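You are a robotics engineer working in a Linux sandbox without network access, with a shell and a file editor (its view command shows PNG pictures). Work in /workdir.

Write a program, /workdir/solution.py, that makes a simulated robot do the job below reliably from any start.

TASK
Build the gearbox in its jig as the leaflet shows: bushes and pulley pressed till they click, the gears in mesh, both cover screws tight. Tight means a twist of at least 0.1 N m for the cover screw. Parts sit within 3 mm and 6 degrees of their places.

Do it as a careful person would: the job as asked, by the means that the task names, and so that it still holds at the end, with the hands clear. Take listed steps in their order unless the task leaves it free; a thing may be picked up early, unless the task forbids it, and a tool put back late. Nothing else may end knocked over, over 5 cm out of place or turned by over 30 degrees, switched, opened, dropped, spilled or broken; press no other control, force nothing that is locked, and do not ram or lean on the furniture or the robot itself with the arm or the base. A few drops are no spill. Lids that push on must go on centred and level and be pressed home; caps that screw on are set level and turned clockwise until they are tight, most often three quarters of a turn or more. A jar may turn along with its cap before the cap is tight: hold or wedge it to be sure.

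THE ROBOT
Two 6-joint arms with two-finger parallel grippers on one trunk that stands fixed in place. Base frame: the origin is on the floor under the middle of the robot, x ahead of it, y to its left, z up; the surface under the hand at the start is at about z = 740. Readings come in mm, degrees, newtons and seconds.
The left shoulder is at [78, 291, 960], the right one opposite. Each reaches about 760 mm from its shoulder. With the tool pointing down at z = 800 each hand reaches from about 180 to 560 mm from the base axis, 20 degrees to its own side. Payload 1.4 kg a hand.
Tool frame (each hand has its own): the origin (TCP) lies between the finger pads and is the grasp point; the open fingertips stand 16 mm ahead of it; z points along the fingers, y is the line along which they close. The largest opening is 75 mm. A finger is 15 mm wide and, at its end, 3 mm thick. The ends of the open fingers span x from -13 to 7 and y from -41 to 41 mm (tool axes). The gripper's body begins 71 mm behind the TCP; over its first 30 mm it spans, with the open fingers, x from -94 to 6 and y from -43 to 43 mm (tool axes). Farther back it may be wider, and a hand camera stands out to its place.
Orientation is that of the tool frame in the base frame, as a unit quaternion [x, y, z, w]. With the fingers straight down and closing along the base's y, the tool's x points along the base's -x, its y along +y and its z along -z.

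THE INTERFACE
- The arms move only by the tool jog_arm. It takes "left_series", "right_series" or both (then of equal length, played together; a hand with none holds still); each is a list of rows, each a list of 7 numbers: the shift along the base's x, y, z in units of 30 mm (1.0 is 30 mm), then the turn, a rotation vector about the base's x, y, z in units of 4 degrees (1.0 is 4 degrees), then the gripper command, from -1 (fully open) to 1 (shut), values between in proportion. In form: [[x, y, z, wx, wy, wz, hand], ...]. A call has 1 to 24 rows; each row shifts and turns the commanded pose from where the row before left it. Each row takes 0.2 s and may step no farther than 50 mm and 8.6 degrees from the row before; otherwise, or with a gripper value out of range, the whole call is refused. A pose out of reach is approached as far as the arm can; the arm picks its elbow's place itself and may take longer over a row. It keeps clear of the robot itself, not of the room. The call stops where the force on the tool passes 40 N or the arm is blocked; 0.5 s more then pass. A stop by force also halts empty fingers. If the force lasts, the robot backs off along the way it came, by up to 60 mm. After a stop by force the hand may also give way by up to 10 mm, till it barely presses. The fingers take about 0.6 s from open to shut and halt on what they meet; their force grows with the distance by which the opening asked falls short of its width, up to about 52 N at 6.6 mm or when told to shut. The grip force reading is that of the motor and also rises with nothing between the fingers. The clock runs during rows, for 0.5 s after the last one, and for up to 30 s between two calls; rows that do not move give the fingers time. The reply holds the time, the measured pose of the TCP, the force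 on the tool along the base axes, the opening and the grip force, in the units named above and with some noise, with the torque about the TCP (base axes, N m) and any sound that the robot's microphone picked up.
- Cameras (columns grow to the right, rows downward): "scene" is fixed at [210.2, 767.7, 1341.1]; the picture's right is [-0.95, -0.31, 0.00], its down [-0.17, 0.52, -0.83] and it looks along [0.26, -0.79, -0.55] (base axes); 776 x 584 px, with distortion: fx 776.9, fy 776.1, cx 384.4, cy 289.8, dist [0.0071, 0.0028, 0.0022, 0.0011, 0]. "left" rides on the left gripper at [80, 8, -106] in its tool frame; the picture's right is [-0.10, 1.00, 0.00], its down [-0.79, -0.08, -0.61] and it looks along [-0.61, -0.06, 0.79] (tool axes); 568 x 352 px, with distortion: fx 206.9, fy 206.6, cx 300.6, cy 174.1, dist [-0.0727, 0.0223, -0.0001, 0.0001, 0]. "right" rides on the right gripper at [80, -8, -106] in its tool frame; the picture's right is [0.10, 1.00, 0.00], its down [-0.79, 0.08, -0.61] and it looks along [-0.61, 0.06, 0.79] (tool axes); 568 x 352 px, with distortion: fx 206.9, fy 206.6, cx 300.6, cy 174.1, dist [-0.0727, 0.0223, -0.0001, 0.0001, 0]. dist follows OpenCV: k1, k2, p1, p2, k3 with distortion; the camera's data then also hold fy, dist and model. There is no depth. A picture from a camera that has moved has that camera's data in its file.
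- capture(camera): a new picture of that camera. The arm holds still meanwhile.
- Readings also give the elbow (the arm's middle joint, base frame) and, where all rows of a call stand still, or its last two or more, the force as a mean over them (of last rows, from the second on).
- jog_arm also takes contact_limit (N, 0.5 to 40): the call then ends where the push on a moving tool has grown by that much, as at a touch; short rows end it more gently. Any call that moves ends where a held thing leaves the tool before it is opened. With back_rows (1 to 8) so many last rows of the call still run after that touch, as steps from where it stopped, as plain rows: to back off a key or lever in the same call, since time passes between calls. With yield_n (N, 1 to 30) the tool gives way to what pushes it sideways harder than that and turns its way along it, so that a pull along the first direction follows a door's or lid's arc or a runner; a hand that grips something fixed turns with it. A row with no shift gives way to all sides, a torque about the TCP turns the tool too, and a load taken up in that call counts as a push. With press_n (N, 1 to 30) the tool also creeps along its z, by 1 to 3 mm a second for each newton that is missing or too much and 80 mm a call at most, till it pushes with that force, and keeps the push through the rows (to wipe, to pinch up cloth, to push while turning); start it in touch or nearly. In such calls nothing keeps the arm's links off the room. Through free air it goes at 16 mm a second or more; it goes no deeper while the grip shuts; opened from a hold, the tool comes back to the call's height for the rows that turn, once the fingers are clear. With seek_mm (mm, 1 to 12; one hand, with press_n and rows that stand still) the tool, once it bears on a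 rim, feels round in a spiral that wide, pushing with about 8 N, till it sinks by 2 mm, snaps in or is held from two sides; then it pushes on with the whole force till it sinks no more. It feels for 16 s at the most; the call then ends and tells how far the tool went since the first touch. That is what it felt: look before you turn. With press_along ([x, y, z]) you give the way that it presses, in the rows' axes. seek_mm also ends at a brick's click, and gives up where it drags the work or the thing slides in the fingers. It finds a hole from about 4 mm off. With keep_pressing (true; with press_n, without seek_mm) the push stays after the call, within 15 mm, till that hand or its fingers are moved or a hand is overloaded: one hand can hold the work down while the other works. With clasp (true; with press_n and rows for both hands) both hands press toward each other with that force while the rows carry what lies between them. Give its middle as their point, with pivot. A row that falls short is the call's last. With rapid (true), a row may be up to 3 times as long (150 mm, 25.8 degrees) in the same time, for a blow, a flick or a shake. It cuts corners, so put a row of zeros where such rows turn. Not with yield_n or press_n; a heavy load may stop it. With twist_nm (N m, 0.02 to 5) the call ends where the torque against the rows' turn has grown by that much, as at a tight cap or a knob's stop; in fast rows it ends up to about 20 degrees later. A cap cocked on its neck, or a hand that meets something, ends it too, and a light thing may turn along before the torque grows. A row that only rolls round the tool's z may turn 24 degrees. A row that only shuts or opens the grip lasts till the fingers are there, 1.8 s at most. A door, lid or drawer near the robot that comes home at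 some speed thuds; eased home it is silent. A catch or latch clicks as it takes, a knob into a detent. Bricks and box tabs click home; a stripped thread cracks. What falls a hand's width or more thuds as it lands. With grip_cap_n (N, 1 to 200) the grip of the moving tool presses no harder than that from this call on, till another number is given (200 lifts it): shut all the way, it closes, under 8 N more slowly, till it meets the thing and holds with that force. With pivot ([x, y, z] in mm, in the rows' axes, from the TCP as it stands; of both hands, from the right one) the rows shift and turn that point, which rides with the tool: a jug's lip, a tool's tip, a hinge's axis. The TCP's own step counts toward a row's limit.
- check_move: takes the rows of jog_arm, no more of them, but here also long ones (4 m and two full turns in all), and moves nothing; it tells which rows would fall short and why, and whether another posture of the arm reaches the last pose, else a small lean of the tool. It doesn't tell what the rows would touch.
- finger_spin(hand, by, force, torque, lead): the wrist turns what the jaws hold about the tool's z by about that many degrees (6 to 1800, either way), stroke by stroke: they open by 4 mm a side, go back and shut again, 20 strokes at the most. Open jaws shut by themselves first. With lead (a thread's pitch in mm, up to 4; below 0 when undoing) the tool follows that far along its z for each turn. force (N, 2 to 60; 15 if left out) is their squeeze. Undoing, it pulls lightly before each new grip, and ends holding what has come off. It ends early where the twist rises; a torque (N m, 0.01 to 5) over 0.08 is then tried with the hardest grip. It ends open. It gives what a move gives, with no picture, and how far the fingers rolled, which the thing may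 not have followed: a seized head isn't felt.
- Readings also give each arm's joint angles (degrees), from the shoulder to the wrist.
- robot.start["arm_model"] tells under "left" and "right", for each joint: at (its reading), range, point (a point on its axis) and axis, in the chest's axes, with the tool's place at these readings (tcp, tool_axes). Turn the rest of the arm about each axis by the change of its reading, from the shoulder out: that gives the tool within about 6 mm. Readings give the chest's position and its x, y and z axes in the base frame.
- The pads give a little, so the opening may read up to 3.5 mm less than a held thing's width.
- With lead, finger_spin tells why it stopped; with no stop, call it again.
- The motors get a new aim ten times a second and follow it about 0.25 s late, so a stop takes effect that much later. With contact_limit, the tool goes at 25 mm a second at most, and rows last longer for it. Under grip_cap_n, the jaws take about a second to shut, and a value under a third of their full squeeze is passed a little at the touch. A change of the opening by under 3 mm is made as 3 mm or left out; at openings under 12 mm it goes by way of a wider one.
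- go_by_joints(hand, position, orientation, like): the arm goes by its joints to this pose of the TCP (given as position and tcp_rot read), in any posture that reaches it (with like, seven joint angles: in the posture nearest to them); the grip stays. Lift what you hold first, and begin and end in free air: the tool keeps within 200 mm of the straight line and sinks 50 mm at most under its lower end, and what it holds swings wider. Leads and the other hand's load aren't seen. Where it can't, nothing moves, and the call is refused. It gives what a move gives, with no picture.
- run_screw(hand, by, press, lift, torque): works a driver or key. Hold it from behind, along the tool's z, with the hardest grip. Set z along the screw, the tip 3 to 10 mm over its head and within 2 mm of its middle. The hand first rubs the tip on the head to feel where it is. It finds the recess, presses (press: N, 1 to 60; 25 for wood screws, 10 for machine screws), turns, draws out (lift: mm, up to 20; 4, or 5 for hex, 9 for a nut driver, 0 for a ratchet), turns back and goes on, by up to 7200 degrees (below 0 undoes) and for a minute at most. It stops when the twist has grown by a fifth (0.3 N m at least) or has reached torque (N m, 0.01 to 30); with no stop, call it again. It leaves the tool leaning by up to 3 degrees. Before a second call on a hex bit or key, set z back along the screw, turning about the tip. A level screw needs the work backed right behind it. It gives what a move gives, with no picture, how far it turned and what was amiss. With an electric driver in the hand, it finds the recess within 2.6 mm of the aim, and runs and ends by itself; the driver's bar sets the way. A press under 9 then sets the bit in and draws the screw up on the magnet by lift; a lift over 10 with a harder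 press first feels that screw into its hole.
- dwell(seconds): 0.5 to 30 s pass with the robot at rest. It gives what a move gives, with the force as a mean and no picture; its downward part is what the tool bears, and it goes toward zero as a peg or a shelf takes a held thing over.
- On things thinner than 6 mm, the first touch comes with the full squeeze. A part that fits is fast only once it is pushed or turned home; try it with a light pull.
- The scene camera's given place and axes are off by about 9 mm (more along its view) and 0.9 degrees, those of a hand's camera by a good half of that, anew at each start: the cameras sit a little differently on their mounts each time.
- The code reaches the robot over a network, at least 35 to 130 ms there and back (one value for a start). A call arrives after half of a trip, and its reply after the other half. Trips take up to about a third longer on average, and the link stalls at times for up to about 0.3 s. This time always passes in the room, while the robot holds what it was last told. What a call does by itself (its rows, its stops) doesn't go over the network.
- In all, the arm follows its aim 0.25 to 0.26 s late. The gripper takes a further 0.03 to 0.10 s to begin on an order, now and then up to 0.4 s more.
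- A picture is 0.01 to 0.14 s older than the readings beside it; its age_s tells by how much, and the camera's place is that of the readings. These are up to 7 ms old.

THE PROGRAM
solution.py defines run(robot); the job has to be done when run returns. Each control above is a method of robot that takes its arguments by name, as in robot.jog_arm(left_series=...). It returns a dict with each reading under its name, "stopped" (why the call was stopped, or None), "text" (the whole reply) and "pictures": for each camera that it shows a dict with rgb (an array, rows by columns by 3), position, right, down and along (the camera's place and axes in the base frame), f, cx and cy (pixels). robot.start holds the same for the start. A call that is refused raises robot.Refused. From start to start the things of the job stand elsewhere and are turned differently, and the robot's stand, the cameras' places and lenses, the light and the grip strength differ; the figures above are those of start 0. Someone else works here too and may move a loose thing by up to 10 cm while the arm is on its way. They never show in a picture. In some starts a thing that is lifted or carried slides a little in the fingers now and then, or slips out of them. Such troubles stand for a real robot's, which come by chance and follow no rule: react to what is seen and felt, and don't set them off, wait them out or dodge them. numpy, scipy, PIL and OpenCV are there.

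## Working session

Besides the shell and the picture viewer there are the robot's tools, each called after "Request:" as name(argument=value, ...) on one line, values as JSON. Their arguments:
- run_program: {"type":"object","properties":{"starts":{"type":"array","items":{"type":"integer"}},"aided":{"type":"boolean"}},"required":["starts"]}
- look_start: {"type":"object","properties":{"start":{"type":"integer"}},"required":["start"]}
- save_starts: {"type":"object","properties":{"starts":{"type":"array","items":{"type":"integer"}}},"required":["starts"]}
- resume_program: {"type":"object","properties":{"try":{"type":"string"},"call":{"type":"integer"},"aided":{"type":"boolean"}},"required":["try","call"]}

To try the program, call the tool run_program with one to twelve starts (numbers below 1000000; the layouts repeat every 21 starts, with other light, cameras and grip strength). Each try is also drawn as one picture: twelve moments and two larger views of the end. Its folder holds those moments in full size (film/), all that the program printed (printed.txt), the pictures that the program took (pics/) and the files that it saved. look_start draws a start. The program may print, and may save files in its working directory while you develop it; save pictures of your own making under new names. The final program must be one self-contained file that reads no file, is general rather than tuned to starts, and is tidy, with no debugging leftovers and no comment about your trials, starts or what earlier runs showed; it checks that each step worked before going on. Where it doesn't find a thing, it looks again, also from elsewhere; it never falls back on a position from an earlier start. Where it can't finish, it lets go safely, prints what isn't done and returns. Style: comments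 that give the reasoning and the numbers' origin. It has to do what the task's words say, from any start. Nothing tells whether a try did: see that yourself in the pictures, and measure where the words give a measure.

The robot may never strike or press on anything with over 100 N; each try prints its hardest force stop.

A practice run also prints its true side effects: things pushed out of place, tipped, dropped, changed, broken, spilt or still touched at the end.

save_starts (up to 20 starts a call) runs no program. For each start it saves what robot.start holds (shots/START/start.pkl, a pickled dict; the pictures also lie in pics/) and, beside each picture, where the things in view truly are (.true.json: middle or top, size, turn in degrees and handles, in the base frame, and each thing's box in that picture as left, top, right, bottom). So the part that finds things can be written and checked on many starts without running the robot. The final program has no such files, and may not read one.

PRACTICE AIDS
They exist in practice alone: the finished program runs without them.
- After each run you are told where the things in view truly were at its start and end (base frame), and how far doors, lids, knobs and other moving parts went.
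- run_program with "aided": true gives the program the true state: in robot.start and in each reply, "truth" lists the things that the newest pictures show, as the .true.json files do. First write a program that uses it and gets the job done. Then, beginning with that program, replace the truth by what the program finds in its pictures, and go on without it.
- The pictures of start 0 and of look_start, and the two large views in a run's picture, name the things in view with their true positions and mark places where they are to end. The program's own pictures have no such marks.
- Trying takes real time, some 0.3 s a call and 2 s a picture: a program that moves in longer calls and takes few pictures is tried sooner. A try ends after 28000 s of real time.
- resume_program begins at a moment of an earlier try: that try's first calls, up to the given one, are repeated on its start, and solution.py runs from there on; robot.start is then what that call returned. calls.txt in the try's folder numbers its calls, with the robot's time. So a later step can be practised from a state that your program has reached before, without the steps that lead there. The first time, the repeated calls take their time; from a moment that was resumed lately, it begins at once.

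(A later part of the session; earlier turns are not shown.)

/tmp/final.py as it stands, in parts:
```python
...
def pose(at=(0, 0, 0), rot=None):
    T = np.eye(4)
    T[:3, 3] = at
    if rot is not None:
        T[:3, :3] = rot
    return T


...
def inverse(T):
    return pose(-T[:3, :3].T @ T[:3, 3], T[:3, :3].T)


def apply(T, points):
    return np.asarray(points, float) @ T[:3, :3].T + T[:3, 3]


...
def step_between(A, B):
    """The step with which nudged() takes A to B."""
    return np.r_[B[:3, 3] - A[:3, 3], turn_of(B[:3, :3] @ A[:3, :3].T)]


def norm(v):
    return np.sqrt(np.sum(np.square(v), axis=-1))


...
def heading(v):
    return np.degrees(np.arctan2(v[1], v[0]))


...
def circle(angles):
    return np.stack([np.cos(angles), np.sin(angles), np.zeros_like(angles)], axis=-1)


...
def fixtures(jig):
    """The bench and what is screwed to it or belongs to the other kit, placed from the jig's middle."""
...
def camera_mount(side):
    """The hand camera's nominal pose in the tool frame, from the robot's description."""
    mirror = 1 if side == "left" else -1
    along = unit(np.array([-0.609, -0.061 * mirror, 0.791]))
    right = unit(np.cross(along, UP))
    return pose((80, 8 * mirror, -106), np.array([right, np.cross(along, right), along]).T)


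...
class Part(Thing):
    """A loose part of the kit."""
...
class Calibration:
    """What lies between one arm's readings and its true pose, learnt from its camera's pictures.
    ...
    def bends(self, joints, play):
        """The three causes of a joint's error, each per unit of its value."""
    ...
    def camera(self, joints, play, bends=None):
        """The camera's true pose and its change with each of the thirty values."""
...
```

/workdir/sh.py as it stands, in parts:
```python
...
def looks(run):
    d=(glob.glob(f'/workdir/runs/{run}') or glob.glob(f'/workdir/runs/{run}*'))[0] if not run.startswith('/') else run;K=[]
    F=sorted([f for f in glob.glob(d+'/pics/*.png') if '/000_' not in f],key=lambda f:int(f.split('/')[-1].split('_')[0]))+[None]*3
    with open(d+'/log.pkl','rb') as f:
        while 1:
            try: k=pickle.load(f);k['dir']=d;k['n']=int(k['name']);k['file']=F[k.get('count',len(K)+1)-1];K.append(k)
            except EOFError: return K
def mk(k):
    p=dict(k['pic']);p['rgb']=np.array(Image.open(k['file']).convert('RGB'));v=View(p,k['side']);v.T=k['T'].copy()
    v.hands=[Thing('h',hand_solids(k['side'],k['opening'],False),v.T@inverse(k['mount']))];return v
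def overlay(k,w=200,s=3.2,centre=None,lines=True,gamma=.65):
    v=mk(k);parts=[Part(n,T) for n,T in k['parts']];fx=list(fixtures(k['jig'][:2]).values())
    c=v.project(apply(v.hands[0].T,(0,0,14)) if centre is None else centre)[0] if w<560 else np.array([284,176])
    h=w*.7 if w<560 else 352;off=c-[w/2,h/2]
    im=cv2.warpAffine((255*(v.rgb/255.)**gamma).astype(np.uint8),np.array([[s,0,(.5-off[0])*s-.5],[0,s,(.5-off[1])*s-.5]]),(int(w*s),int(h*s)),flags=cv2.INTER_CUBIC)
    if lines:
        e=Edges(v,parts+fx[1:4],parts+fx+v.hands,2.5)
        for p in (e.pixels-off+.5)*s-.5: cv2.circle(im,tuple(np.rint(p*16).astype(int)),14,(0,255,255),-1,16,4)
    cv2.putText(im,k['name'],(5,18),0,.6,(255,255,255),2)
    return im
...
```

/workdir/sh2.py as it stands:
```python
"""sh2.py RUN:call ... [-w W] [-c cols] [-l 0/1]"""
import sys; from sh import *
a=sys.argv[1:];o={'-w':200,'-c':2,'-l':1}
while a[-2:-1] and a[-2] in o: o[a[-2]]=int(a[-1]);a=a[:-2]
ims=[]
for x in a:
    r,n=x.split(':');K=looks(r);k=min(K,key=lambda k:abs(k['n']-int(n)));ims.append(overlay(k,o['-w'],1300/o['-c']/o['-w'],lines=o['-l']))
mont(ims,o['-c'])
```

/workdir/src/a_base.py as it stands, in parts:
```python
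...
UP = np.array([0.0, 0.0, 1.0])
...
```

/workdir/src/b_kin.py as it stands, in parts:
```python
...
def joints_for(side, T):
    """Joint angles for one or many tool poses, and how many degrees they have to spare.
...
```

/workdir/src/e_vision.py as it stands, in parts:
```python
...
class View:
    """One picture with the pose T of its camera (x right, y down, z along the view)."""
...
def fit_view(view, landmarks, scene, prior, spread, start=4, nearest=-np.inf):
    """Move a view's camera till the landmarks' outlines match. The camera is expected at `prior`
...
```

View /workdir/v/a.png

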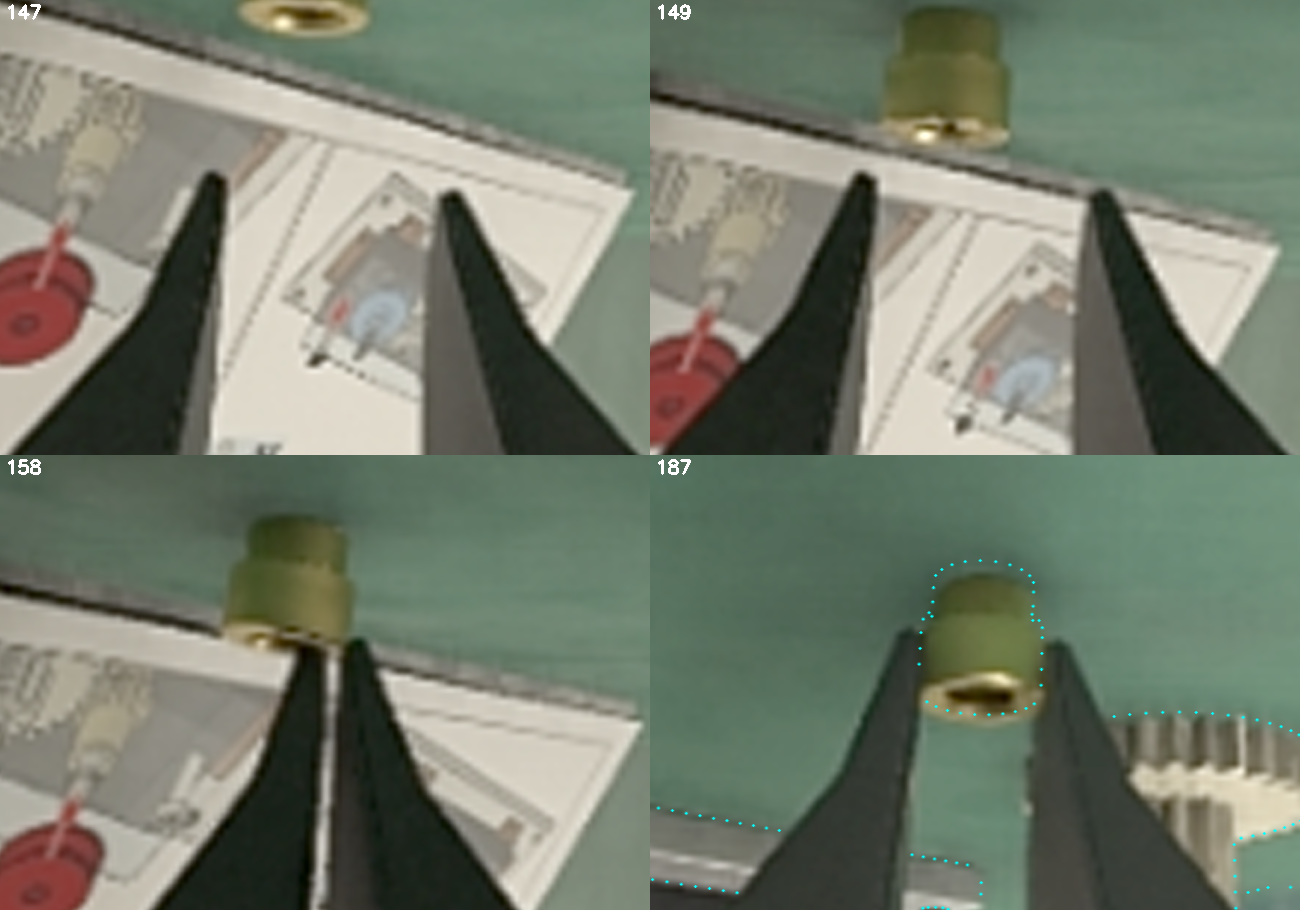

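```bash
cd /workdir; cat > t.py <<'E'
from sh import *
np.set_printoptions(suppress=True,precision=1)
K=looks('037_start100')
for k in K:
    if 140<k['n']<160 or k['n'] in(178,180,187):
        T=k['T']@inverse(k['mount'])
        yaw=heading(np.cross(T[:3,1],UP));p=np.degrees(np.arctan2(T[:3,2]@circle(np.radians(yaw)),-T[2,2]))
        low=min(apply(T,c)[2] for c in((4,0,13),(-3.8,0,13)))-3
        R=T[:3,:3];mid=T[:3,3]+R@(2.5,0,12)
        j,sp=joints_for('right',pose((-10,1,0))@T)
        print(k['n'],'tcp',T[:3,3],'yaw %.1f pitch %.1f'%(yaw,p),'lowest %.1f'%low,'mid',mid,'read cam',k['pic']['position'],'cam',k['T'][:3,3],j,sp)
print(K[60]['mount'][:3,3])
E
python3 t.py; cat src/b_kin.py | head -80
```

```text
141 tcp [615.3 -99.9 843.6] yaw 140.0 pitch -28.0 lowest 827.3 mid [ 621.4 -104.8  834.1] read cam [ 620.4 -109.8  977.1] cam [ 635.1 -107.6  974. ] [ 31.2  68.7  38.   62.8 -26.1 111.1] 6.925483213082046
144 tcp [692.3 -65.7 790.8] yaw 49.2 pitch 51.4 lowest 776.6 mid [697.4 -59.7 781.4] read cam [ 605.6 -171.1  800.5] cam [ 612.5 -170.9  795.2] [15.9 75.6 38.6 19.5 25.4 22.3] 8.070523553771295
147 tcp [703.2 -68.6 787.8] yaw 48.8 pitch 50.9 lowest 773.5 mid [708.4 -62.8 778.3] read cam [ 620.  -172.4  798.4] cam [ 622.8 -173.3  793.4] [15.5 83.2 23.5 27.5 25.1 22.7] 1.2299918659890257
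149 tcp [702.7 -68.9 773.8] yaw 48.7 pitch 50.3 lowest 759.4 mid [707.8 -63.2 764.2] read cam [ 620.  -171.5  785.5] cam [ 622.1 -173.4  780.7] [15.5 85.9 20.8 28.  24.7 22.8] 0.6493524075330394
158 tcp [704.8 -71.  767.5] yaw 48.7 pitch 50.7 lowest 753.1 mid [709.9 -65.2 757.9] read cam [ 622.7 -173.3  777.7] cam [ 624.2 -175.6  773.5] [15.2 88.  18.1 28.4 25.2 22.8] 0.24451095662304093
178 tcp [431.2 -45.4 783.5] yaw 27.9 pitch 34.8 lowest 767.5 mid [435.4 -43.  772.2] read cam [ 310.7 -103.6  827.2] cam [ 324.7 -111.6  825.2] [ 36.3  32.5 115.6  -2.7  -4.4  -7.1] 59.37126600115957
180 tcp [430.4 -45.2 770.3] yaw 27.9 pitch 35.0 lowest 754.3 mid [434.6 -42.9 759. ] read cam [ 309.5 -103.7  813.7] cam [ 323.7 -111.4  811.7] [ 36.5  34.5 116.4  -5.6  -4.8  -7.1] 58.57046459739581
187 tcp [429.2 -44.9 762.6] yaw 27.9 pitch 34.7 lowest 746.7 mid [433.4 -42.7 751.4] read cam [ 309.2 -103.9  806.6] cam [ 322.7 -111.1  804.6] [ 36.6  35.7 116.5  -6.7  -4.8  -7.2] 58.47012033771806
[  78.9   -8.4 -105.7]
from a_base import *
# ---------------------------------------------------------------- kinematics

# Link lengths and limits as robot.start["arm_model"] gives them. Joint angles are counted so that
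# both arms share one formula: swing, shoulder, elbow, wrist pitch, wrist side tilt, roll.
BASES = {"left": np.array([60.1, 300.0, 960.0]), "right": np.array([60.1, -300.0, 960.0])}
SHOULDER_OUT, UPPER_ARM, WRIST_LINK = 20.0, 264.0, 74.0
FOREARM, FOREARM_BEND = np.hypot(245.0, 60.0), np.arctan2(60.0, 245.0)
WRIST_IN_TOOL = np.array([-44.0, 0.0, -166.3])
LOWEST = np.array([-148.0, -88.0, 2.0, -88.0, -88.0, -118.0])
HIGHEST = np.array([148.0, 118.0, 175.0, 88.0, 88.0, 118.0])


def forward(side, joints):
    """The tool's pose, and a point on and the direction of each joint's axis."""
    swing, shoulder, elbow, pitch, tilt, roll = joints
    plane = turn((0, 0, swing))
    out, across = plane[:, 0], plane[:, 1]
    points = [BASES[side], BASES[side] + SHOULDER_OUT * out]
    for length, from_up in ((UPPER_ARM, np.radians(shoulder)),
                            (FOREARM, np.radians(shoulder + elbow) - FOREARM_BEND),
                            (WRIST_LINK, np.radians(shoulder + elbow + pitch))):
        points.append(points[-1] + length * (np.sin(from_up) * out + np.cos(from_up) * UP))
    wrist = plane @ turn((0, shoulder + elbow + pitch - 180, 0))
    R = wrist @ turn((tilt, 0, 0)) @ turn((0, 0, roll)) @ np.diag([-1.0, 1.0, -1.0])
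    axes = [UP, across, across, across, wrist[:, 0], -R[:, 2]]
    return pose(points[-1] - R @ WRIST_IN_TOOL, R), np.array(points + points[-1:]), np.array(axes)


def off_trunk(T):
    """How many mm tool poses keep wrist and camera ahead of where check_move reports the robot's own body."""
    return T[..., 0, 3] + np.minimum(T[..., 0, :3] @ WRIST_IN_TOOL - 235, T[..., 0, :3] @ (80, 0, -120) - 185)


def joints_for(side, T):
    """Joint angles for one or many tool poses, and how many degrees they have to spare.

    The last two axes meet in the arm's plane, so the solution is closed. A pose beyond the
    stretched arm gets a negative spare, as does one beyond a joint's stop or too near the trunk."""
    R = T[..., :3, :3]
    wrist = T[..., :3, 3] + R @ WRIST_IN_TOOL - BASES[side]
    swing = np.arctan2(wrist[..., 1], wrist[..., 0])
    out, across = np.stack([np.cos(swing), np.sin(swing), 0 * swing], -1), np.stack([-np.sin(swing), np.cos(swing), 0 * swing], -1)
    z = R[..., 2]
    tilt = np.arcsin(np.clip(np.sum(z * across, -1), -1, 1))
    from_up = np.arctan2(np.sum(z * out, -1), z[..., 2]) % (2 * np.pi)
    roll = np.arctan2(-np.sum(R[..., 0] * across, -1), np.sum(R[..., 1] * across, -1))
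    a = norm(wrist[..., :2]) - SHOULDER_OUT - WRIST_LINK * np.sin(from_up)
    b = wrist[..., 2] - WRIST_LINK * np.cos(from_up)
    cosine = (a * a + b * b - UPPER_ARM ** 2 - FOREARM ** 2) / (2 * UPPER_ARM * FOREARM)
    bend = np.arccos(np.clip(cosine, -1, 1))
    shoulder = np.arctan2(a, b) - np.arctan2(FOREARM * np.sin(bend), UPPER_ARM + FOREARM * np.cos(bend))
    elbow = bend + FOREARM_BEND
    joints = np.degrees(np.stack([swing, shoulder, elbow, from_up - shoulder - elbow, tilt, roll], -1))
    spare = np.minimum(joints - LOWEST, HIGHEST - joints).min(-1)
    # Near full stretch a degree of bend is worth little reach, so count 1.5 mm of reach as a degree.
    return joints, np.minimum(spare, np.minimum(UPPER_ARM + FOREARM - np.hypot(a, b), off_trunk(T)) / 1.5)


def spare_at(joints):
    """Degrees to spare at these joint angles; the elbow counts from the stretched arm."""
    span = np.sqrt(UPPER_ARM ** 2 + FOREARM ** 2 + 2 * UPPER_ARM * FOREARM * np.cos(np.radians(joints[2]) - FOREARM_BEND))
    return min(np.minimum(joints - LOWEST, HIGHEST - joints).min(), (UPPER_ARM + FOREARM - span) / 1.5)
```

```bash
cd /workdir; sed -i "s/fx=list(fixtures(k\['jig'\]\[:2\]).values())/fx=[t for n,t in fixtures(k['jig'][:2]).items() if n!='leaflet']/" sh.py; python3 sh2.py 037_start100:144 037_start100:147 037_start100:149 037_start100:158 -w 560 -c 2; sed -n 1,108p src/h_cell.py
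```

```text
from e_vision import *
from g_arm import *
# ---------------------------------------------------------------- the workplace: looking and travelling

ROOMY = 12.0            # mm: at full speed the arm strays up to 8 mm from its way
TIGHT = 6.0             # mm: it comes to rest within 4 mm of its aim
WIDE = 26.0             # mm: enough to swing the joints any way for a start
# Straight ways out of a tight place: up, up aslant, and nearly level.
ESCAPES = np.vstack([UP] + [unit(circle(np.radians(np.arange(0, 360, 30))) + rise * UP) for rise in (1, 0.2)])


class Space:
    """The room among some things for an arm whose hand has this opening and carries some points (in the tool frame)."""

    def __init__(self, arm, opening, things, carried=np.zeros((0, 3))):
        self.arm, self.things = arm, things
        points, extra = hand_skin(arm.side, round(opening))
        # The forearm counts as seven balls of 48 mm radius.
        self.points, self.extra = np.vstack([points, carried]), np.r_[extra, np.zeros(len(carried)), np.full(7, 48.0)]
        self.middles = np.array([apply(thing.T, thing.middle) for thing in things])

    def room(self, T):
        """The least distance to any of the things with the tool at T, counted up to 30 mm."""
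        joints = forward(self.arm.side, joints_for(self.arm.side, T)[0])[1]
        points = np.vstack([apply(T, self.points), np.linspace(joints[2], joints[3], 6), joints[4:5]])
        least = 30.0
        for thing, apart in zip(self.things, cdist(self.middles, points) - self.extra):
            near = apart < thing.reach + least
            if near.any():
                least = min(least, (gap_to(points[near], thing, self.extra[near] + least) - self.extra[near]).min())
        return least

    def way_out(self, T, wanted=ROOMY):
        """The nearest pose with the wanted room that lies straight away from T past no tighter place, or None."""
        here, ways = self.room(T), list(ESCAPES)
        if here > wanted:
            return T
        for length in range(8, 150, 8):
            rooms = [self.room(end) if self.arm.calibration.joints_for(end)[1] > 1 else -np.inf
                     for end in (shifted(T, length * way) for way in ways)]
            if max(rooms, default=0) > max(wanted, ROOMY):
                return shifted(T, length * ways[np.argmax(rooms)])
            ways = [way for way, room in zip(ways, rooms) if room > min(here - 0.5, 4)]
        return None

    def route(self, T, origin=None):
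        """Joint angles along a clear way to T from where the arm is, or from the pose `origin`; or None. The joints
        move in step, and in the middle of the way the shoulder lifts and the elbow folds as far as is needed."""
        calibration = self.arm.calibration
        start, goal = self.arm.joints if origin is None else calibration.joints_for(origin)[0], calibration.joints_for(T)[0]
        tool = lambda joints: calibration.tool(joints, self.arm.play)
        ends = [max(self.room(tool(joints)), 3) - 1.5 for joints in (start, goal)]
        share = np.linspace(0, 1, 41)
        for lift, fold, steep in ((0, 0, 1), (4, 0, 2), (8, 2, 2), (14, 5, 2), (14, 5, 5), (22, 10, 3), (22, 10, 7), (22, 30, 5),
                                  (32, 20, 4), (32, 20, 9), (32, 0, 9), (45, 40, 9), (26, 26, 9), (26, 38, 12)):
            arch = np.minimum(1, steep * np.sin(np.pi * share))[:, None] * [0, -lift, fold, 0, 0, 0]
            onward = np.clip(0.5 + (share - 0.5) * (1 + 0.05 * (steep - 1)), 0, 1)
            path = start + onward[:, None] * (goal - start) + arch
            poses = np.array([tool(joints) for joints in path])
            steps = np.array([step_between(a, b) for a, b in zip(poses, poses[1:])])
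            gone = np.r_[0, np.cumsum(np.maximum(norm(steps[:, :3]), 4.5 * norm(steps[:, 3:])) + 1e-6)]
            along = lambda mm: np.array([np.interp(mm, gone, column) for column in path.T]).T
            checks = np.arange(8, gone[-1], 12)
            # Near both ends the arm is slow and needs less room. Higher up, the trunk leaves more of it.
            needs = np.minimum(ROOMY, np.minimum(ends[0] + checks / 5, ends[1] + (gone[-1] - checks) / 5))
            if (off_trunk(poses) > -15 - (poses[:, 2, 3] - TABLE) / 5).all() \
                    and all(spare_at(joints) > 0 and self.room(tool(joints)) > need for joints, need in zip(along(checks), needs)):
                return along(eased(gone[-1] / 32) * gone[-1])
        return None


class Cell:
    """Both arms and all that is known to stand on the bench."""

    def __init__(self, robot):
        self.robot = robot
        self.arms = {side: Arm(robot, side) for side in SIDES}
        self.fixtures, self.parts = {}, []
        self.missing = []                   # parts that are no longer where they were
        self.landmarks = []                 # things whose pose is sure enough to place a camera by
        self.keep_off = []                  # room that may hold things not yet found

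    def tell(self, *words):
        pass

    @property
    def things(self):
        return [*self.fixtures.values(), *self.parts]

    @property
    def jig(self):
        return self.fixtures["jig"].at

    def obstacles(self, *but):
        return [thing for thing in self.things + self.keep_off if thing not in but]

    def scene(self, view):
        """All that a hand camera's new view may show, with its own hand where it belongs in the picture."""
        arm = self.arms[view.side]
        tool = view.T @ inverse(arm.calibration.mount)
        if arm.held:
            arm.held.T = tool @ arm.held_at
        view.hands = [Thing("hand", hand_solids(arm.side, arm.opening, False), tool), self.body(self.arms[OTHER[view.side]])]
        return self.things + view.hands

    def picture(self, camera):
        return View(self.robot.capture(camera=camera)["pictures"][camera], camera)
```

View /workdir/v/a.png

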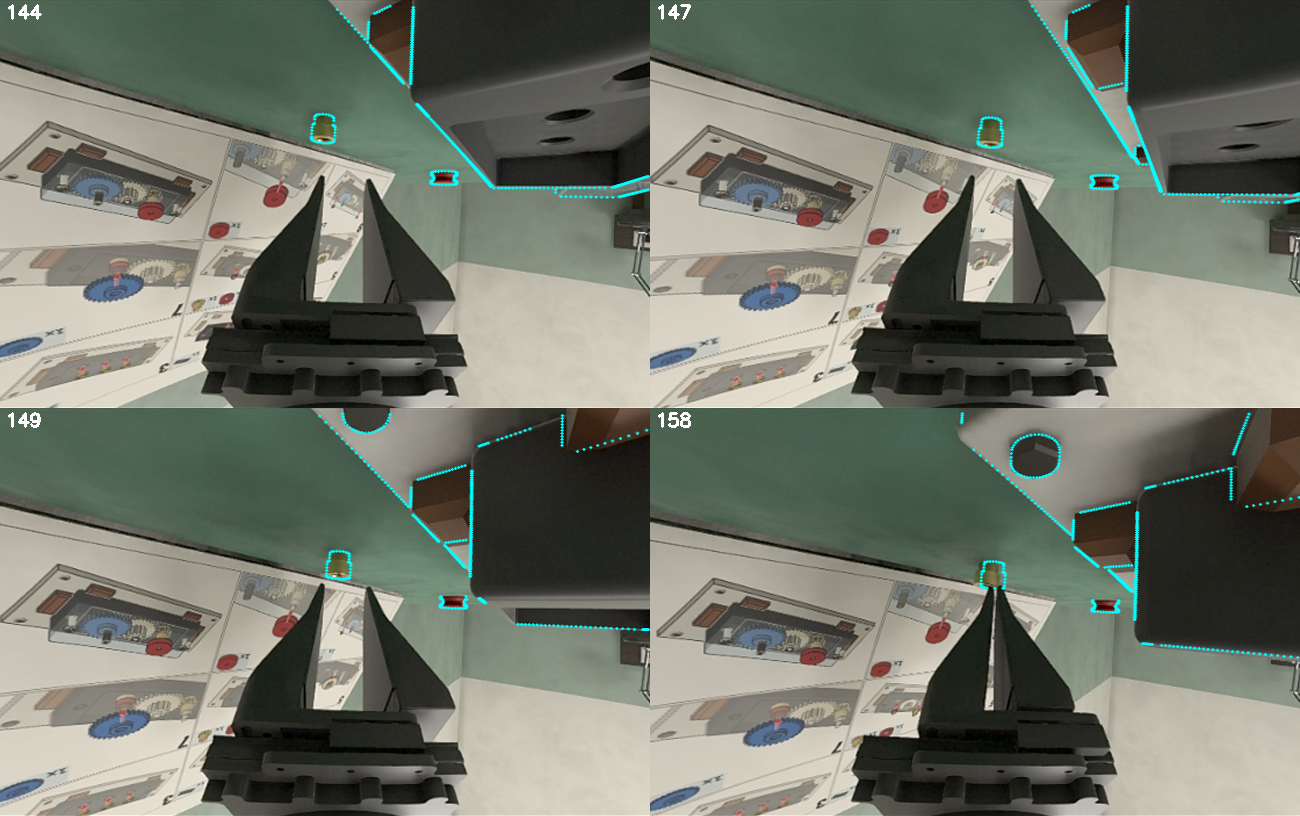

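```bash
cd /workdir; python3 - <<'E'
import glob,re,numpy as np
for d in sorted(glob.glob('runs/035_*')+glob.glob('runs/037_*')):
    L=open(d+'/log.txt').read().split('\n')
    i=[n for n,l in enumerate(L) if l.startswith('found')][0]
    out={'left':[],'right':[]};fail={'left':0,'right':0}
    for l in L[i:]:
        m=re.match(r'look (\w+) (\d+) (\d+) \[(.*?)\]',l)
        if m:
            if m[2]=='0': fail[m[1]]+=1
            else: out[m[1]].append(np.linalg.norm(np.array(m[4].split(),float)[:3]))
    print(d,L[0][:40],{k:(len(v),sum(x>2.5 for x in v),round(max(v,default=0),1),fail[k]) for k,v in out.items()},[l for l in L if l.startswith('END')][0][:40])
E
grep -n "def fit_view" -A32 src/e_vision.py; nproc
```

```text
runs/035_start10 jig [ 595.5 -148.   740. ] 453 575 #0 t0 {'left': (0, 0, 0, 2), 'right': (35, np.int64(11), np.float64(5.7), 4)} END calls 1163 pics 217 t 1750.1 cpu 87.
runs/035_start11 jig [540.  -11.5 740. ] 511 556 #0 t0 cp {'left': (2, np.int64(0), np.float64(1.7), 0), 'right': (0, 0, 0, 0)} END calls 870 pics 179 t 1456.0 cpu 88.6
runs/035_start13 jig [541.5 -49.  740. ] 450 567 #0 t0 cp {'left': (0, 0, 0, 3), 'right': (1, np.int64(0), np.float64(1.6), 0)} END calls 819 pics 176 t 1320.0 cpu 68.2
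runs/035_start15 jig [529.5  42.5 740. ] 576 645 #0 t0 cp {'left': (7, np.int64(3), np.float64(4.9), 1), 'right': (0, 0, 0, 0)} END calls 1059 pics 219 t 1658.1 cpu 96.
runs/035_start16 jig [604.5 -52.  740. ] 523 585 #0 t0 cp {'left': (1, np.int64(0), np.float64(1.8), 1), 'right': (34, np.int64(11), np.float64(11.4), 13)} END calls 1054 pics 217 t 1730.4 cpu 104
runs/035_start17 jig [504.  -38.5 740. ] 442 594 #0 t0 cp {'left': (0, 0, 0, 0), 'right': (2, np.int64(0), np.float64(1.7), 2)} END calls 781 pics 173 t 1317.7 cpu 119.
runs/035_start2 jig [600. -22. 740.] 530 635 #0 t0 cpu1 {'left': (0, 0, 0, 0), 'right': (0, 0, 0, 0)} END calls 131 pics 54 t 260.0 cpu 74.46 
runs/035_start20 jig [585.  -7. 740.] 360 475 #0 t0 cpu1 {'left': (1, np.int64(0), np.float64(1.7), 1), 'right': (10, np.int64(4), np.float64(5.9), 2)} END calls 1137 pics 218 t 1846.7 cpu 95.
runs/035_start3 jig [547.5  89.  740. ] 476 584 #0 t0 cp {'left': (2, np.int64(0), np.float64(2.4), 0), 'right': (0, 0, 0, 0)} END calls 770 pics 164 t 1305.6 cpu 77.2
runs/035_start7 jig [597. -55. 740.] 484 522 #0 t0 cpu1 {'left': (0, 0, 0, 3), 'right': (1, np.int64(0), np.float64(1.8), 0)} END calls 1099 pics 199 t 1641.6 cpu 76.
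runs/035_start8 jig [492.  -50.5 740. ] 465 596 #0 t0 cp {'left': (0, 0, 0, 0), 'right': (0, 0, 0, 1)} END calls 776 pics 161 t 1275.0 cpu 69.9
runs/035_start9 jig [541.5 -31.  740. ] 590 643 #0 t0 cp {'left': (0, 0, 0, 0), 'right': (2, np.int64(1), np.float64(3.5), 2)} END calls 810 pics 173 t 1374.1 cpu 90.7
runs/037_start100 jig [600. -61. 740.] 572 609 #0 t0 cpu1 {'left': (0, 0, 0, 0), 'right': (10, np.int64(4), np.float64(5.9), 1)} END calls 336 pics 98 t 555.1
runs/037_start101 jig [498.  -74.5 740. ] 407 433 #0 t0 cp {'left': (0, 0, 0, 0), 'right': (0, 0, 0, 0)} END calls 189 pics 61 t 300.8
187:def fit_view(view, landmarks, scene, prior, spread, start=4, nearest=-np.inf):
188-    """Move a view's camera till the landmarks' outlines match. The camera is expected at `prior`
189-    with the covariance `spread`; scene() lists all things that may hide the landmarks.
190-
191-    Gives what the picture alone says (a stiffness and a pull at the pose found) and how many
192-    of how many edge points match."""
193-    stiffness = np.linalg.inv(spread)
194-    seen, matched, expected = np.zeros((6, 6)), 0, 0
195-    for reach in searches(start):
196-        edges = Edges(view, landmarks, scene(), 2.5 if reach < 4 else 4)
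197-        edges.keep(edges.points[:, 2] > nearest)
198-        if len(edges) < 6:
199-            break
200-        found, weight = edges.measure(reach)
201-        for _ in range(4):
202-            miss, rows = edge_rows(edges, found, edges.points, view.eye)
203-            w = robust(miss, weight, reach)
204-            seen = (rows.T * w) @ rows
205-            view.T = nudged(view.T, np.linalg.solve(seen + stiffness, stiffness @ step_between(view.T, prior) - (rows.T * w) @ miss))
206-        matched, expected = int(np.sum((np.abs(miss) < 1) & (weight > 0))), len(edges)
207-    return seen, stiffness @ step_between(prior, view.T), matched, expected
208-
209-
210-def disc(radius):
211-    """Level shifts of up to `radius` mm, about a pixel apart."""
212-    steps = np.linspace(-radius, radius, 2 * int(np.ceil(radius / 0.8)) + 1)
213-    return np.array([(x, y, 0) for x in steps for y in steps if np.hypot(x, y) <= 1.05 * radius])
214-
215-
216-def seek_thing(thing, sightings, shifts, turns=(0,), axis=UP):
217-    """Move a thing by that of the shifts, and that of the turns about `axis`, at which its outline
218-    is best flanked by the right colours."""
219-    start, middle, best = thing.T, apply(thing.T, thing.middle), -np.inf
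2
```

```bash
cd /workdir; cat > cal4.py <<'E'
"""picture poses + stiffness for each look -> res_RUN.pkl"""
from sh import *
import pickle
for run in sys.argv[1:]:
    K=looks(run);out=[]
    for k in K:
        v=mk(k);fx=fixtures(k['jig'][:2]);parts=[Part(n,T) for n,T in k['parts']]
        lm=[fx[n] for n in('jig','rack','holder')]+[p for p in parts if p.name=='case' and norm(p.at-k['jig']-(0,0,10))<1.5 and k['held']!='case']
        sc=[t for n,t in fx.items() if n!='leaflet']+parts+v.hands
        st,pull,m,e=fit_view(v,lm,lambda:sc,k['T'],Calibration.SCATTER*9,3)
        read=View({**k['pic'],'rgb':v.rgb},k['side']).given
        out.append(dict(n=k['n'],side=k['side'],T=v.T,T0=k['T'],st=st,pull=pull,m=m,e=e,read=read,held=k['held'],mount=k['mount']))
    pickle.dump(out,open(f'res_{run}.pkl','wb'))
E
grep -n "class View" -A22 src/e_vision.py | head -40; grep -n "def camera_mount" -A10 src/*.py | head -14; (OMP_NUM_THREADS=1 python3 cal4.py 037_start100 035_start16 035_start20 & OMP_NUM_THREADS=1 python3 cal4.py 035_start10 035_start7 035_start15; wait) 2>&1 | tail; ls res_*
```

```text
5:class View:
6-    """One picture with the pose T of its camera (x right, y down, z along the view)."""
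7-
8-    def __init__(self, picture, side=None):
9-        self.side, self.rgb = side, picture["rgb"]
10-        self.height, self.width = self.rgb.shape[:2]
11-        self.focal = np.array([picture["f"], picture.get("fy", picture["f"])])
12-        self.centre = np.array([picture["cx"], picture["cy"]])
13-        self.dist = np.array(picture.get("dist", np.zeros(5)), float)
14-        axes = np.array([picture["right"], picture["down"], picture["along"]]).T
15-        self.given = pose(picture["position"], Rotation.from_matrix(axes).as_matrix())
16-        self.T, self.hands = self.given.copy(), []
17-        self.colour, self.likely = classify(self.rgb)
18-        light = (self.rgb / np.float32(255)) ** 2.2
19-        self.light = 2 * light - light.mean(2, keepdims=True)               # with hue counting double
20-
21-    @property
22-    def eye(self):
23-        return self.T[:3, 3]
24-
25-    def project(self, points):
26-        """Pixels of base-frame points; those behind or far beside the lens land far outside."""
27-        local = (np.atleast_2d(points) - self.eye) @ self.T[:3, :3]
src/f_world.py:68:def camera_mount(side):
src/f_world.py-69-    """The hand camera's nominal pose in the tool frame, from the robot's description."""
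src/f_world.py-70-    mirror = 1 if side == "left" else -1
src/f_world.py-71-    along = unit(np.array([-0.609, -0.061 * mirror, 0.791]))
src/f_world.py-72-    right = unit(np.cross(along, UP))
src/f_world.py-73-    return pose((80, 8 * mirror, -106), np.array([right, np.cross(along, right), along]).T)
src/f_world.py-74-
src/f_world.py-75-
src/f_world.py-76-def finger_solids(opening, material=UNKNOWN):
src/f_world.py-77-    solids = []
src/f_world.py-78-    for sign in (-1, 1):
res_035_start10.pkl
res_035_start15.pkl
res_035_start16.pkl
res_035_start20.pkl
res_035_start7.pkl
res_037_start100.pkl
```

```bash
cd /workdir; cat > cal5.py <<'E'
"""batch fit of the arm model to picture poses; prints residuals"""
from sh import *
from scipy.optimize import least_squares
np.set_printoptions(suppress=True,precision=1,linewidth=200)
def load(run,side):
    D=[d for d in pickle.load(open(f'res_{run}.pkl','rb')) if d['side']==side and d['m']>max(60,.62*d['e'])]
    for d in D:
        d['tool']=d['read']@inverse(camera_mount(side));d['j']=joints_for(side,d['tool'])[0]
        soft=np.linalg.inv(np.eye(6)+d['st']@Calibration.SCATTER);K=soft@d['st'];K=(K+K.T)/2
        w,V=np.linalg.eigh(K);d['L']=(V*np.sqrt(np.maximum(w,0))).T
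    return D
def fit(D,side,use=None):
    c=Calibration(side)
    for d in D:
        c.load=(np.array([0,0,20.]),MASSES.get(d['held'],0)) ;d['b']=c.bends(d['j'],np.zeros(6))
    def res(x,DD):
        c.values=x.reshape(5,6)
        return [step_between(c.camera(d['j'],None,d['b'])[0],d['T']) for d in DD]
    U=use or D
    f=lambda x:np.r_[np.concatenate([d['L']@r for d,r in zip(U,res(x,U))]),((x.reshape(5,6)-c.USUAL)/c.SPREAD).ravel()]
    x=least_squares(f,c.USUAL.ravel(),x_scale=c.SPREAD.ravel(),max_nfev=8).x
    return x.reshape(5,6),res(x,D)
if __name__=='__main__':
    run,side=sys.argv[1:3];D=load(run,side);x,R=fit(D,side);print(np.round(x,2).tolist())
    last=None
    for d,r in zip(D,R):
        chi=norm(d['L']@r)
        if chi>3.5 or d['n']<25 or last is None or norm(d['j']-last)>40: print(d['n'],d['j'].round().astype(int),r[:3],r[3:].round(2).tolist(),'chi %.1f'%chi,d['m'],d['held'] or '');last=d['j']
E
OMP_NUM_THREADS=1 python3 cal5.py 037_start100 right
```

```text
[[0.54, 2.54, -1.21, 3.79, -2.74, -1.35], [-0.0, -0.01, 0.1, 0.39, 0.53, 0.0], [0.11, 0.02, 0.0, -0.0, 0.06, 0.02], [21.24, -1.15, -0.49, 0.03, -1.72, 0.21], [-0.58, -1.4, 0.58, -0.77, 0.46, 0.07]]
3 [26 34 71 48  0 -1] [ 1.4 -1.6  0.5] [0.05, 0.13, -0.1] chi 3.7 401 
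5 [23 43 67 43  2 -2] [0.7 0.2 0.6] [-0.04, 0.1, 0.21] chi 2.8 461 
7 [16 49 63 49 23 51] [1.5 0.2 1. ] [-0.3, 0.17, 0.0] chi 4.4 400 
9 [ 29  67  30  63 -17 -52] [-2.7 -4.1 -0.4] [0.1, 0.11, -0.03] chi 10.4 590 
11 [26 41 91  4  1 -1] [-0.1  0.8 -0.3] [-0.08, 0.02, 0.03] chi 2.2 548 
13 [26 59 53 37  3 -1] [0.7 1.  1.1] [-0.08, 0.18, 0.09] chi 4.0 532 
15 [26 47 45 66  3 -2] [ 1.1 -2.  -0.6] [-0.02, 0.17, -0.04] chi 4.9 374 
41 [21 29 93 40  3 -1] [ 0.6 -1.4 -0.2] [-0.04, 0.04, -0.06] chi 3.2 343 
43 [12 34 92 50  3 26] [-1.   0.2  1.9] [-0.05, -0.0, 0.17] chi 4.8 183 
45 [ 15  59  56  62 -18  86] [0.8 0.5 0. ] [-0.15, 0.14, -0.12] chi 1.8 130 
47 [ 29  57  71  38 -30 109] [ 1.1 -0.6  0.1] [-0.03, 0.03, -0.16] chi 3.2 415 
59 [24 39 91 40  8 36] [ 0.5 -1.1  0.7] [-0.11, 0.09, -0.07] chi 3.5 319 
61 [ 10  19 120  38  -4  88] [-1.1  2.5 -0.1] [-0.17, -0.03, 0.13] chi 5.7 318 
63 [ 8 57 56 63 -4 93] [ 1.6  3.7 -0.3] [-0.08, 0.16, 0.25] chi 7.2 220 
79 [ 19  37  92  37  -5 -37] [-0.1 -1.3 -0.5] [0.02, -0.05, 0.0] chi 2.7 474 
81 [  4  20 109  26 -17 -42] [-1.   2.  -1.2] [-0.2, -0.07, 0.27] chi 6.1 276 
83 [ 23  73  45  69 -38  74] [ 1.7 -0.7  1. ] [-0.01, 0.32, -0.19] chi 4.6 141 
85 [ 32  59  74  33 -38 107] [ 1.2 -0.8 -0.8] [-0.06, 0.15, -0.19] chi 4.7 528 
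87 [ 39  61  53  53 -23 110] [ 1.7 -1.7 -0. ] [0.1, 0.09, -0.12] chi 4.8 563 
89 [28 74 41 15  4  1] [-0.2  1.1  0.5] [-0.04, 0.01, 0.08] chi 3.2 280 
101 [ 41  33 127 -28  17  13] [ 1.  -0.9  1.2] [0.06, 0.05, -0.37] chi 5.5 105 screw
129 [14 70 44 48 46 71] [-0.  -0.4 -0.8] [-0.15, 0.08, -0.09] chi 3.5 228 case
138 [13 69 41 50 48 70] [-1.5  0.4 -1.5] [0.47, -0.29, 0.34] chi 9.3 494 
141 [ 31  63  47  55 -23 111] [ 0.2 -0.3 -0. ] [0.03, -0.0, -0.05] chi 0.9 434 
144 [15 70 49 10 28 22] [-0.3  1.3  0.3] [-0.12, -0.09, 0.25] chi 4.4 267 
147 [15 77 34 18 28 23] [-4.   0.2  0.4] [0.11, -0.27, 0.12] chi 9.5 337 
149 [15 80 32 18 28 23] [-4.6 -0.7  0.7] [-0.1, -0.22, 0.03] chi 10.8 261 
158 [15 81 32 17 28 23] [-5.1 -1.1  1.4] [-0.04, 0.0, 0.13] chi 12.6 291 
163 [ 31  64  49  54 -23 111] [ 0.8 -1.7 -0.3] [0.1, 0.09, -0.21] chi 4.1 482 
165 [ 37  62  63  41 -37 107] [ 1.3 -0.9 -0.9] [-0.05, 0.1, -0.14] chi 4.6 516 
167 [ 30  57  56  55 -16 112] [-1.   1.6 -0.6] [-0.05, -0.19, 0.22] chi 4.8 603 
170 [15 69 52 11 32 27] [-0.3  1.   0.2] [0.16, -0.27, -0.35] chi 5.6 365 
171 [15 69 52 11 32 27] [-0.3  1.   0.2] [0.16, -0.26, -0.35] chi 5.6 368 
174 [ 30  59  55  55 -16 112] [ 0.2 -0.9 -0.2] [0.01, -0.1, -0.12] chi 2.8 615 
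176 [17 60 53 23 19 18] [-0.1  2.5 -0.9] [-0.33, -0.17, 0.09] chi 6.3 201 
178 [ 37  30 119  -8  -2  -8] [ 0.3 -1.7  0.2] [0.15, 0.15, -0.08] chi 4.3 274 
180 [ 37  32 120 -11  -2  -8] [ 0.4 -0.9  0.6] [0.17, 0.09, -0.18] chi 4.0 258 
191 [28 57 66 19 -1 -6] [0.6 0.5 0.2] [0.09, 0.12, 0.18] chi 3.3 469 bush
193 [28 57 67 17 -1 -7] [ 1.1 -0.6  0.7] [0.15, 0.07, 0.2] chi 4.6 557 bush
217 [ 23  67  54  11  -9 -12] [ 2.  -1.3  0.2] [0.08, -0.04, -0.19] chi 5.6 249 
225 [ 23  69  54   8  -9 -12] [-2.1  0.7 -0.1] [0.04, 0.16, 0.25] chi 3.7 174 bush
229 [ 27  48  89  -5 -10 -13] [ 1.  -1.2  0.4] [0.03, -0.0, -0.11] chi 3.9 540 bush
262 [ 27  49  89  -4  -9 -12] [ 0.6 -2.  -0.8] [-0.13, -0.08, -0.22] chi 6.0 504 
273 [ 0 52 60 51  8 19] [1.  2.1 0.1] [-0.38, 0.02, 0.13] chi 7.2 458 
275 [  10   69   43   80  -42 -112] [-0.4 -0.8 -0.6] [-0.04, 0.05, -0.32] chi 4.2 287 
278 [  10   66   52   74  -41 -111] [ 0.   2.6 -0.3] [-0.16, -0.04, 0.05] chi 5.6 285 
280 [  10   67   53   72  -41 -111] [-0.   2.5  0.5] [-0.17, -0.13, 0.1] chi 5.9 283 
284 [   9   68   52   71  -40 -110] [-0.3  2.3  0.4] [-0.03, -0.12, 0.15] chi 5.0 257 bush
289 [ 25  47  91  -5 -14 -18] [ 0.9 -1.4  0.2] [0.04, -0.05, -0.14] chi 4.3 592 bush
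321 [ 25  48  93  -7 -15 -19] [-0.8  0.8  0.4] [-0.01, -0.12, 0.19] chi 3.9 519 bush
```

```bash
cd /workdir; cat > t.py <<'E'
from cal5 import *
import pickle
for s in (0,7,10,16,20):
    st=pickle.load(open(f'shots/{s}/start.pkl','rb'));print(s,st['chest position'],st['right_joint angles'],joints_for('right',pose(st['right_position'],Rotation.from_quat(st['right_tcp_rot']).as_matrix()))[0],[j['range'] for j in st['arm_model']['right']['joints']][1:3] if 'joints' in st['arm_model']['right'] else '')
for run,side in (('035_start7','right'),('035_start10','right'),('035_start16','right'),('035_start20','right'),('035_start15','left'),('035_start16','left')):
    D=load(run,side);x,R=fit(D,side,[d for d in D if d['j'][2]>42])
    print(run,side,x[0],x[3],'median chi',np.median([norm(d['L']@r) for d,r in zip(D,R)]).round(1))
    rows=sorted((round(d['j'][2]),round(float(r[:3]@circle(np.radians(d['j'][0]))),1),d['n']) for d,r in zip(D,R) if d['j'][2]<48 and norm(d['L'][:,:3]@circle(np.radians(d['j'][0])))>1)
    print('   ',' '.join('%d:%s(%d)'%r for r in rows[:22]))
E
OMP_NUM_THREADS=1 python3 t.py
```

```text
0 [0.1, -0.0, 960.0] [28.0, 11.1, 0.0, 85.1, 83.6, 89.6, 28.1] [ 28.1  11.1  85.2  83.6   0.3 -28.1] 
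7 [0.2, -0.1, 959.9] [32.1, 17.4, 0.0, 89.0, 73.2, 90.4, 31.9] [ 32.1  17.4  89.   73.2  -0.4 -32. ] 
10 [-0.2, -0.0, 960.1] [8.6, 3.3, 0.0, 105.8, 69.8, 89.7, 8.7] [  8.5   3.3 105.8  69.8   0.4  -8.6] 
16 [0.0, 0.3, 960.0] [-44.4, 3.1, 0.0, 97.6, 78.5, 91.0, -44.5] [-44.4   3.1  97.6  78.6  -1.1  44.4] 
20 [0.0, -0.0, 960.1] [-44.0, 2.8, 0.0, 93.6, 83.1, 90.4, -43.7] [-44.    2.8  93.6  83.2  -0.4  43.7] 
035_start7 right [ 0.1 -0.4  0.4  0.7 -0.4  3.2] [10.9  9.4 -1.8 -0.1 -0.8  0. ] median chi 2.6
    30:-1.3(51) 31:-1.3(59) 32:-1.1(57) 33:-1.5(53) 40:0.2(45) 40:0.5(435) 42:-0.4(15) 42:1.0(438) 45:-1.2(49) 45:-0.2(440) 45:0.1(502) 45:0.3(720) 45:0.8(449) 47:-0.7(890) 47:-0.1(509) 47:0.3(868) 47:0.4(824) 47:0.5(516) 47:0.8(556) 47:0.9(573) 47:1.1(796) 47:1.2(730)
035_start10 right [ 0.2 -0.7 -0.7  7.  -1.6  1.2] [ 26.7 -34.1  -7.5  -0.   -0.7   0.1] median chi 3.9
    37:-7.8(17) 40:-4.3(11) 42:-3.3(1106) 42:-3.1(608) 43:-3.6(874) 43:-3.3(829) 43:-3.2(580) 44:-4.8(389) 44:-3.5(583) 44:-2.3(864) 44:-1.9(95) 45:-2.3(1124) 46:-2.7(85) 46:-2.6(1115) 46:-2.3(839) 46:-1.7(847) 46:-1.3(83) 46:-0.9(5) 47:-5.8(397) 47:-1.3(855) 48:-1.0(991)
035_start16 right [ 0.6  0.7 -0.1  3.7 -2.8 -1.4] [27.9  9.3 -2.5 -0.1 -1.3  0.2] median chi 3.5
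    27:-14.1(202) 27:-9.2(199) 32:-9.6(185) 32:-5.7(280) 33:-6.1(59) 33:-5.5(287) 33:-4.4(9) 34:-5.7(51) 35:-4.5(53) 36:-3.9(857) 36:-3.2(65) 36:-3.1(67) 37:-4.6(278) 37:-3.2(70) 37:-2.9(72) 38:-3.9(289) 41:-2.5(180) 41:-1.0(859) 42:-1.4(593) 44:-2.1(182) 44:-1.9(110) 44:-1.6(984)
035_start20 right [ 0.  -0.6 -0.1 -2.4 -0.2  0.2] [-17.    2.6  -0.   -0.1  -0.5   0. ] median chi 2.7
    22:-6.1(435) 23:-4.9(418) 23:-4.7(420) 24:-0.1(415) 26:-4.4(426) 26:-4.0(443) 27:-4.3(445) 27:-3.3(437) 39:0.2(5) 40:-1.6(97) 41:-2.0(99) 41:-1.8(90) 41:-1.8(92) 41:-0.1(9) 43:-1.4(789) 45:-1.3(795) 45:0.4(431) 46:-0.5(1093) 46:-0.0(413) 47:-0.3(1046) 47:-0.3(1082) 47:-0.1(1010)
035_start15 left [ 0.3  0.9 -0.7 -4.7 -0.3 -1.8] [-33.6   0.7   0.7  -0.2  -1.6   0.1] median chi 2.6
    37:-1.6(331) 38:-1.9(24) 43:-2.3(102) 44:-0.8(414) 44:1.6(90) 45:-2.2(92) 46:-0.1(448) 47:-0.6(453) 47:-0.4(451) 47:-0.1(178) 48:-1.6(462)
035_start16 left [-0.2  0.5 -0.3  2.6  1.4  0.2] [23.9  7.6 -2.5 -0.2 -1.1 -0.1] median chi 2.5
    34:-1.3(554) 38:-0.9(28) 39:-1.3(568) 39:-0.8(18) 39:-0.8(24) 40:-1.2(540) 40:-0.9(557) 40:-0.8(559) 47:-0.2(22)
```

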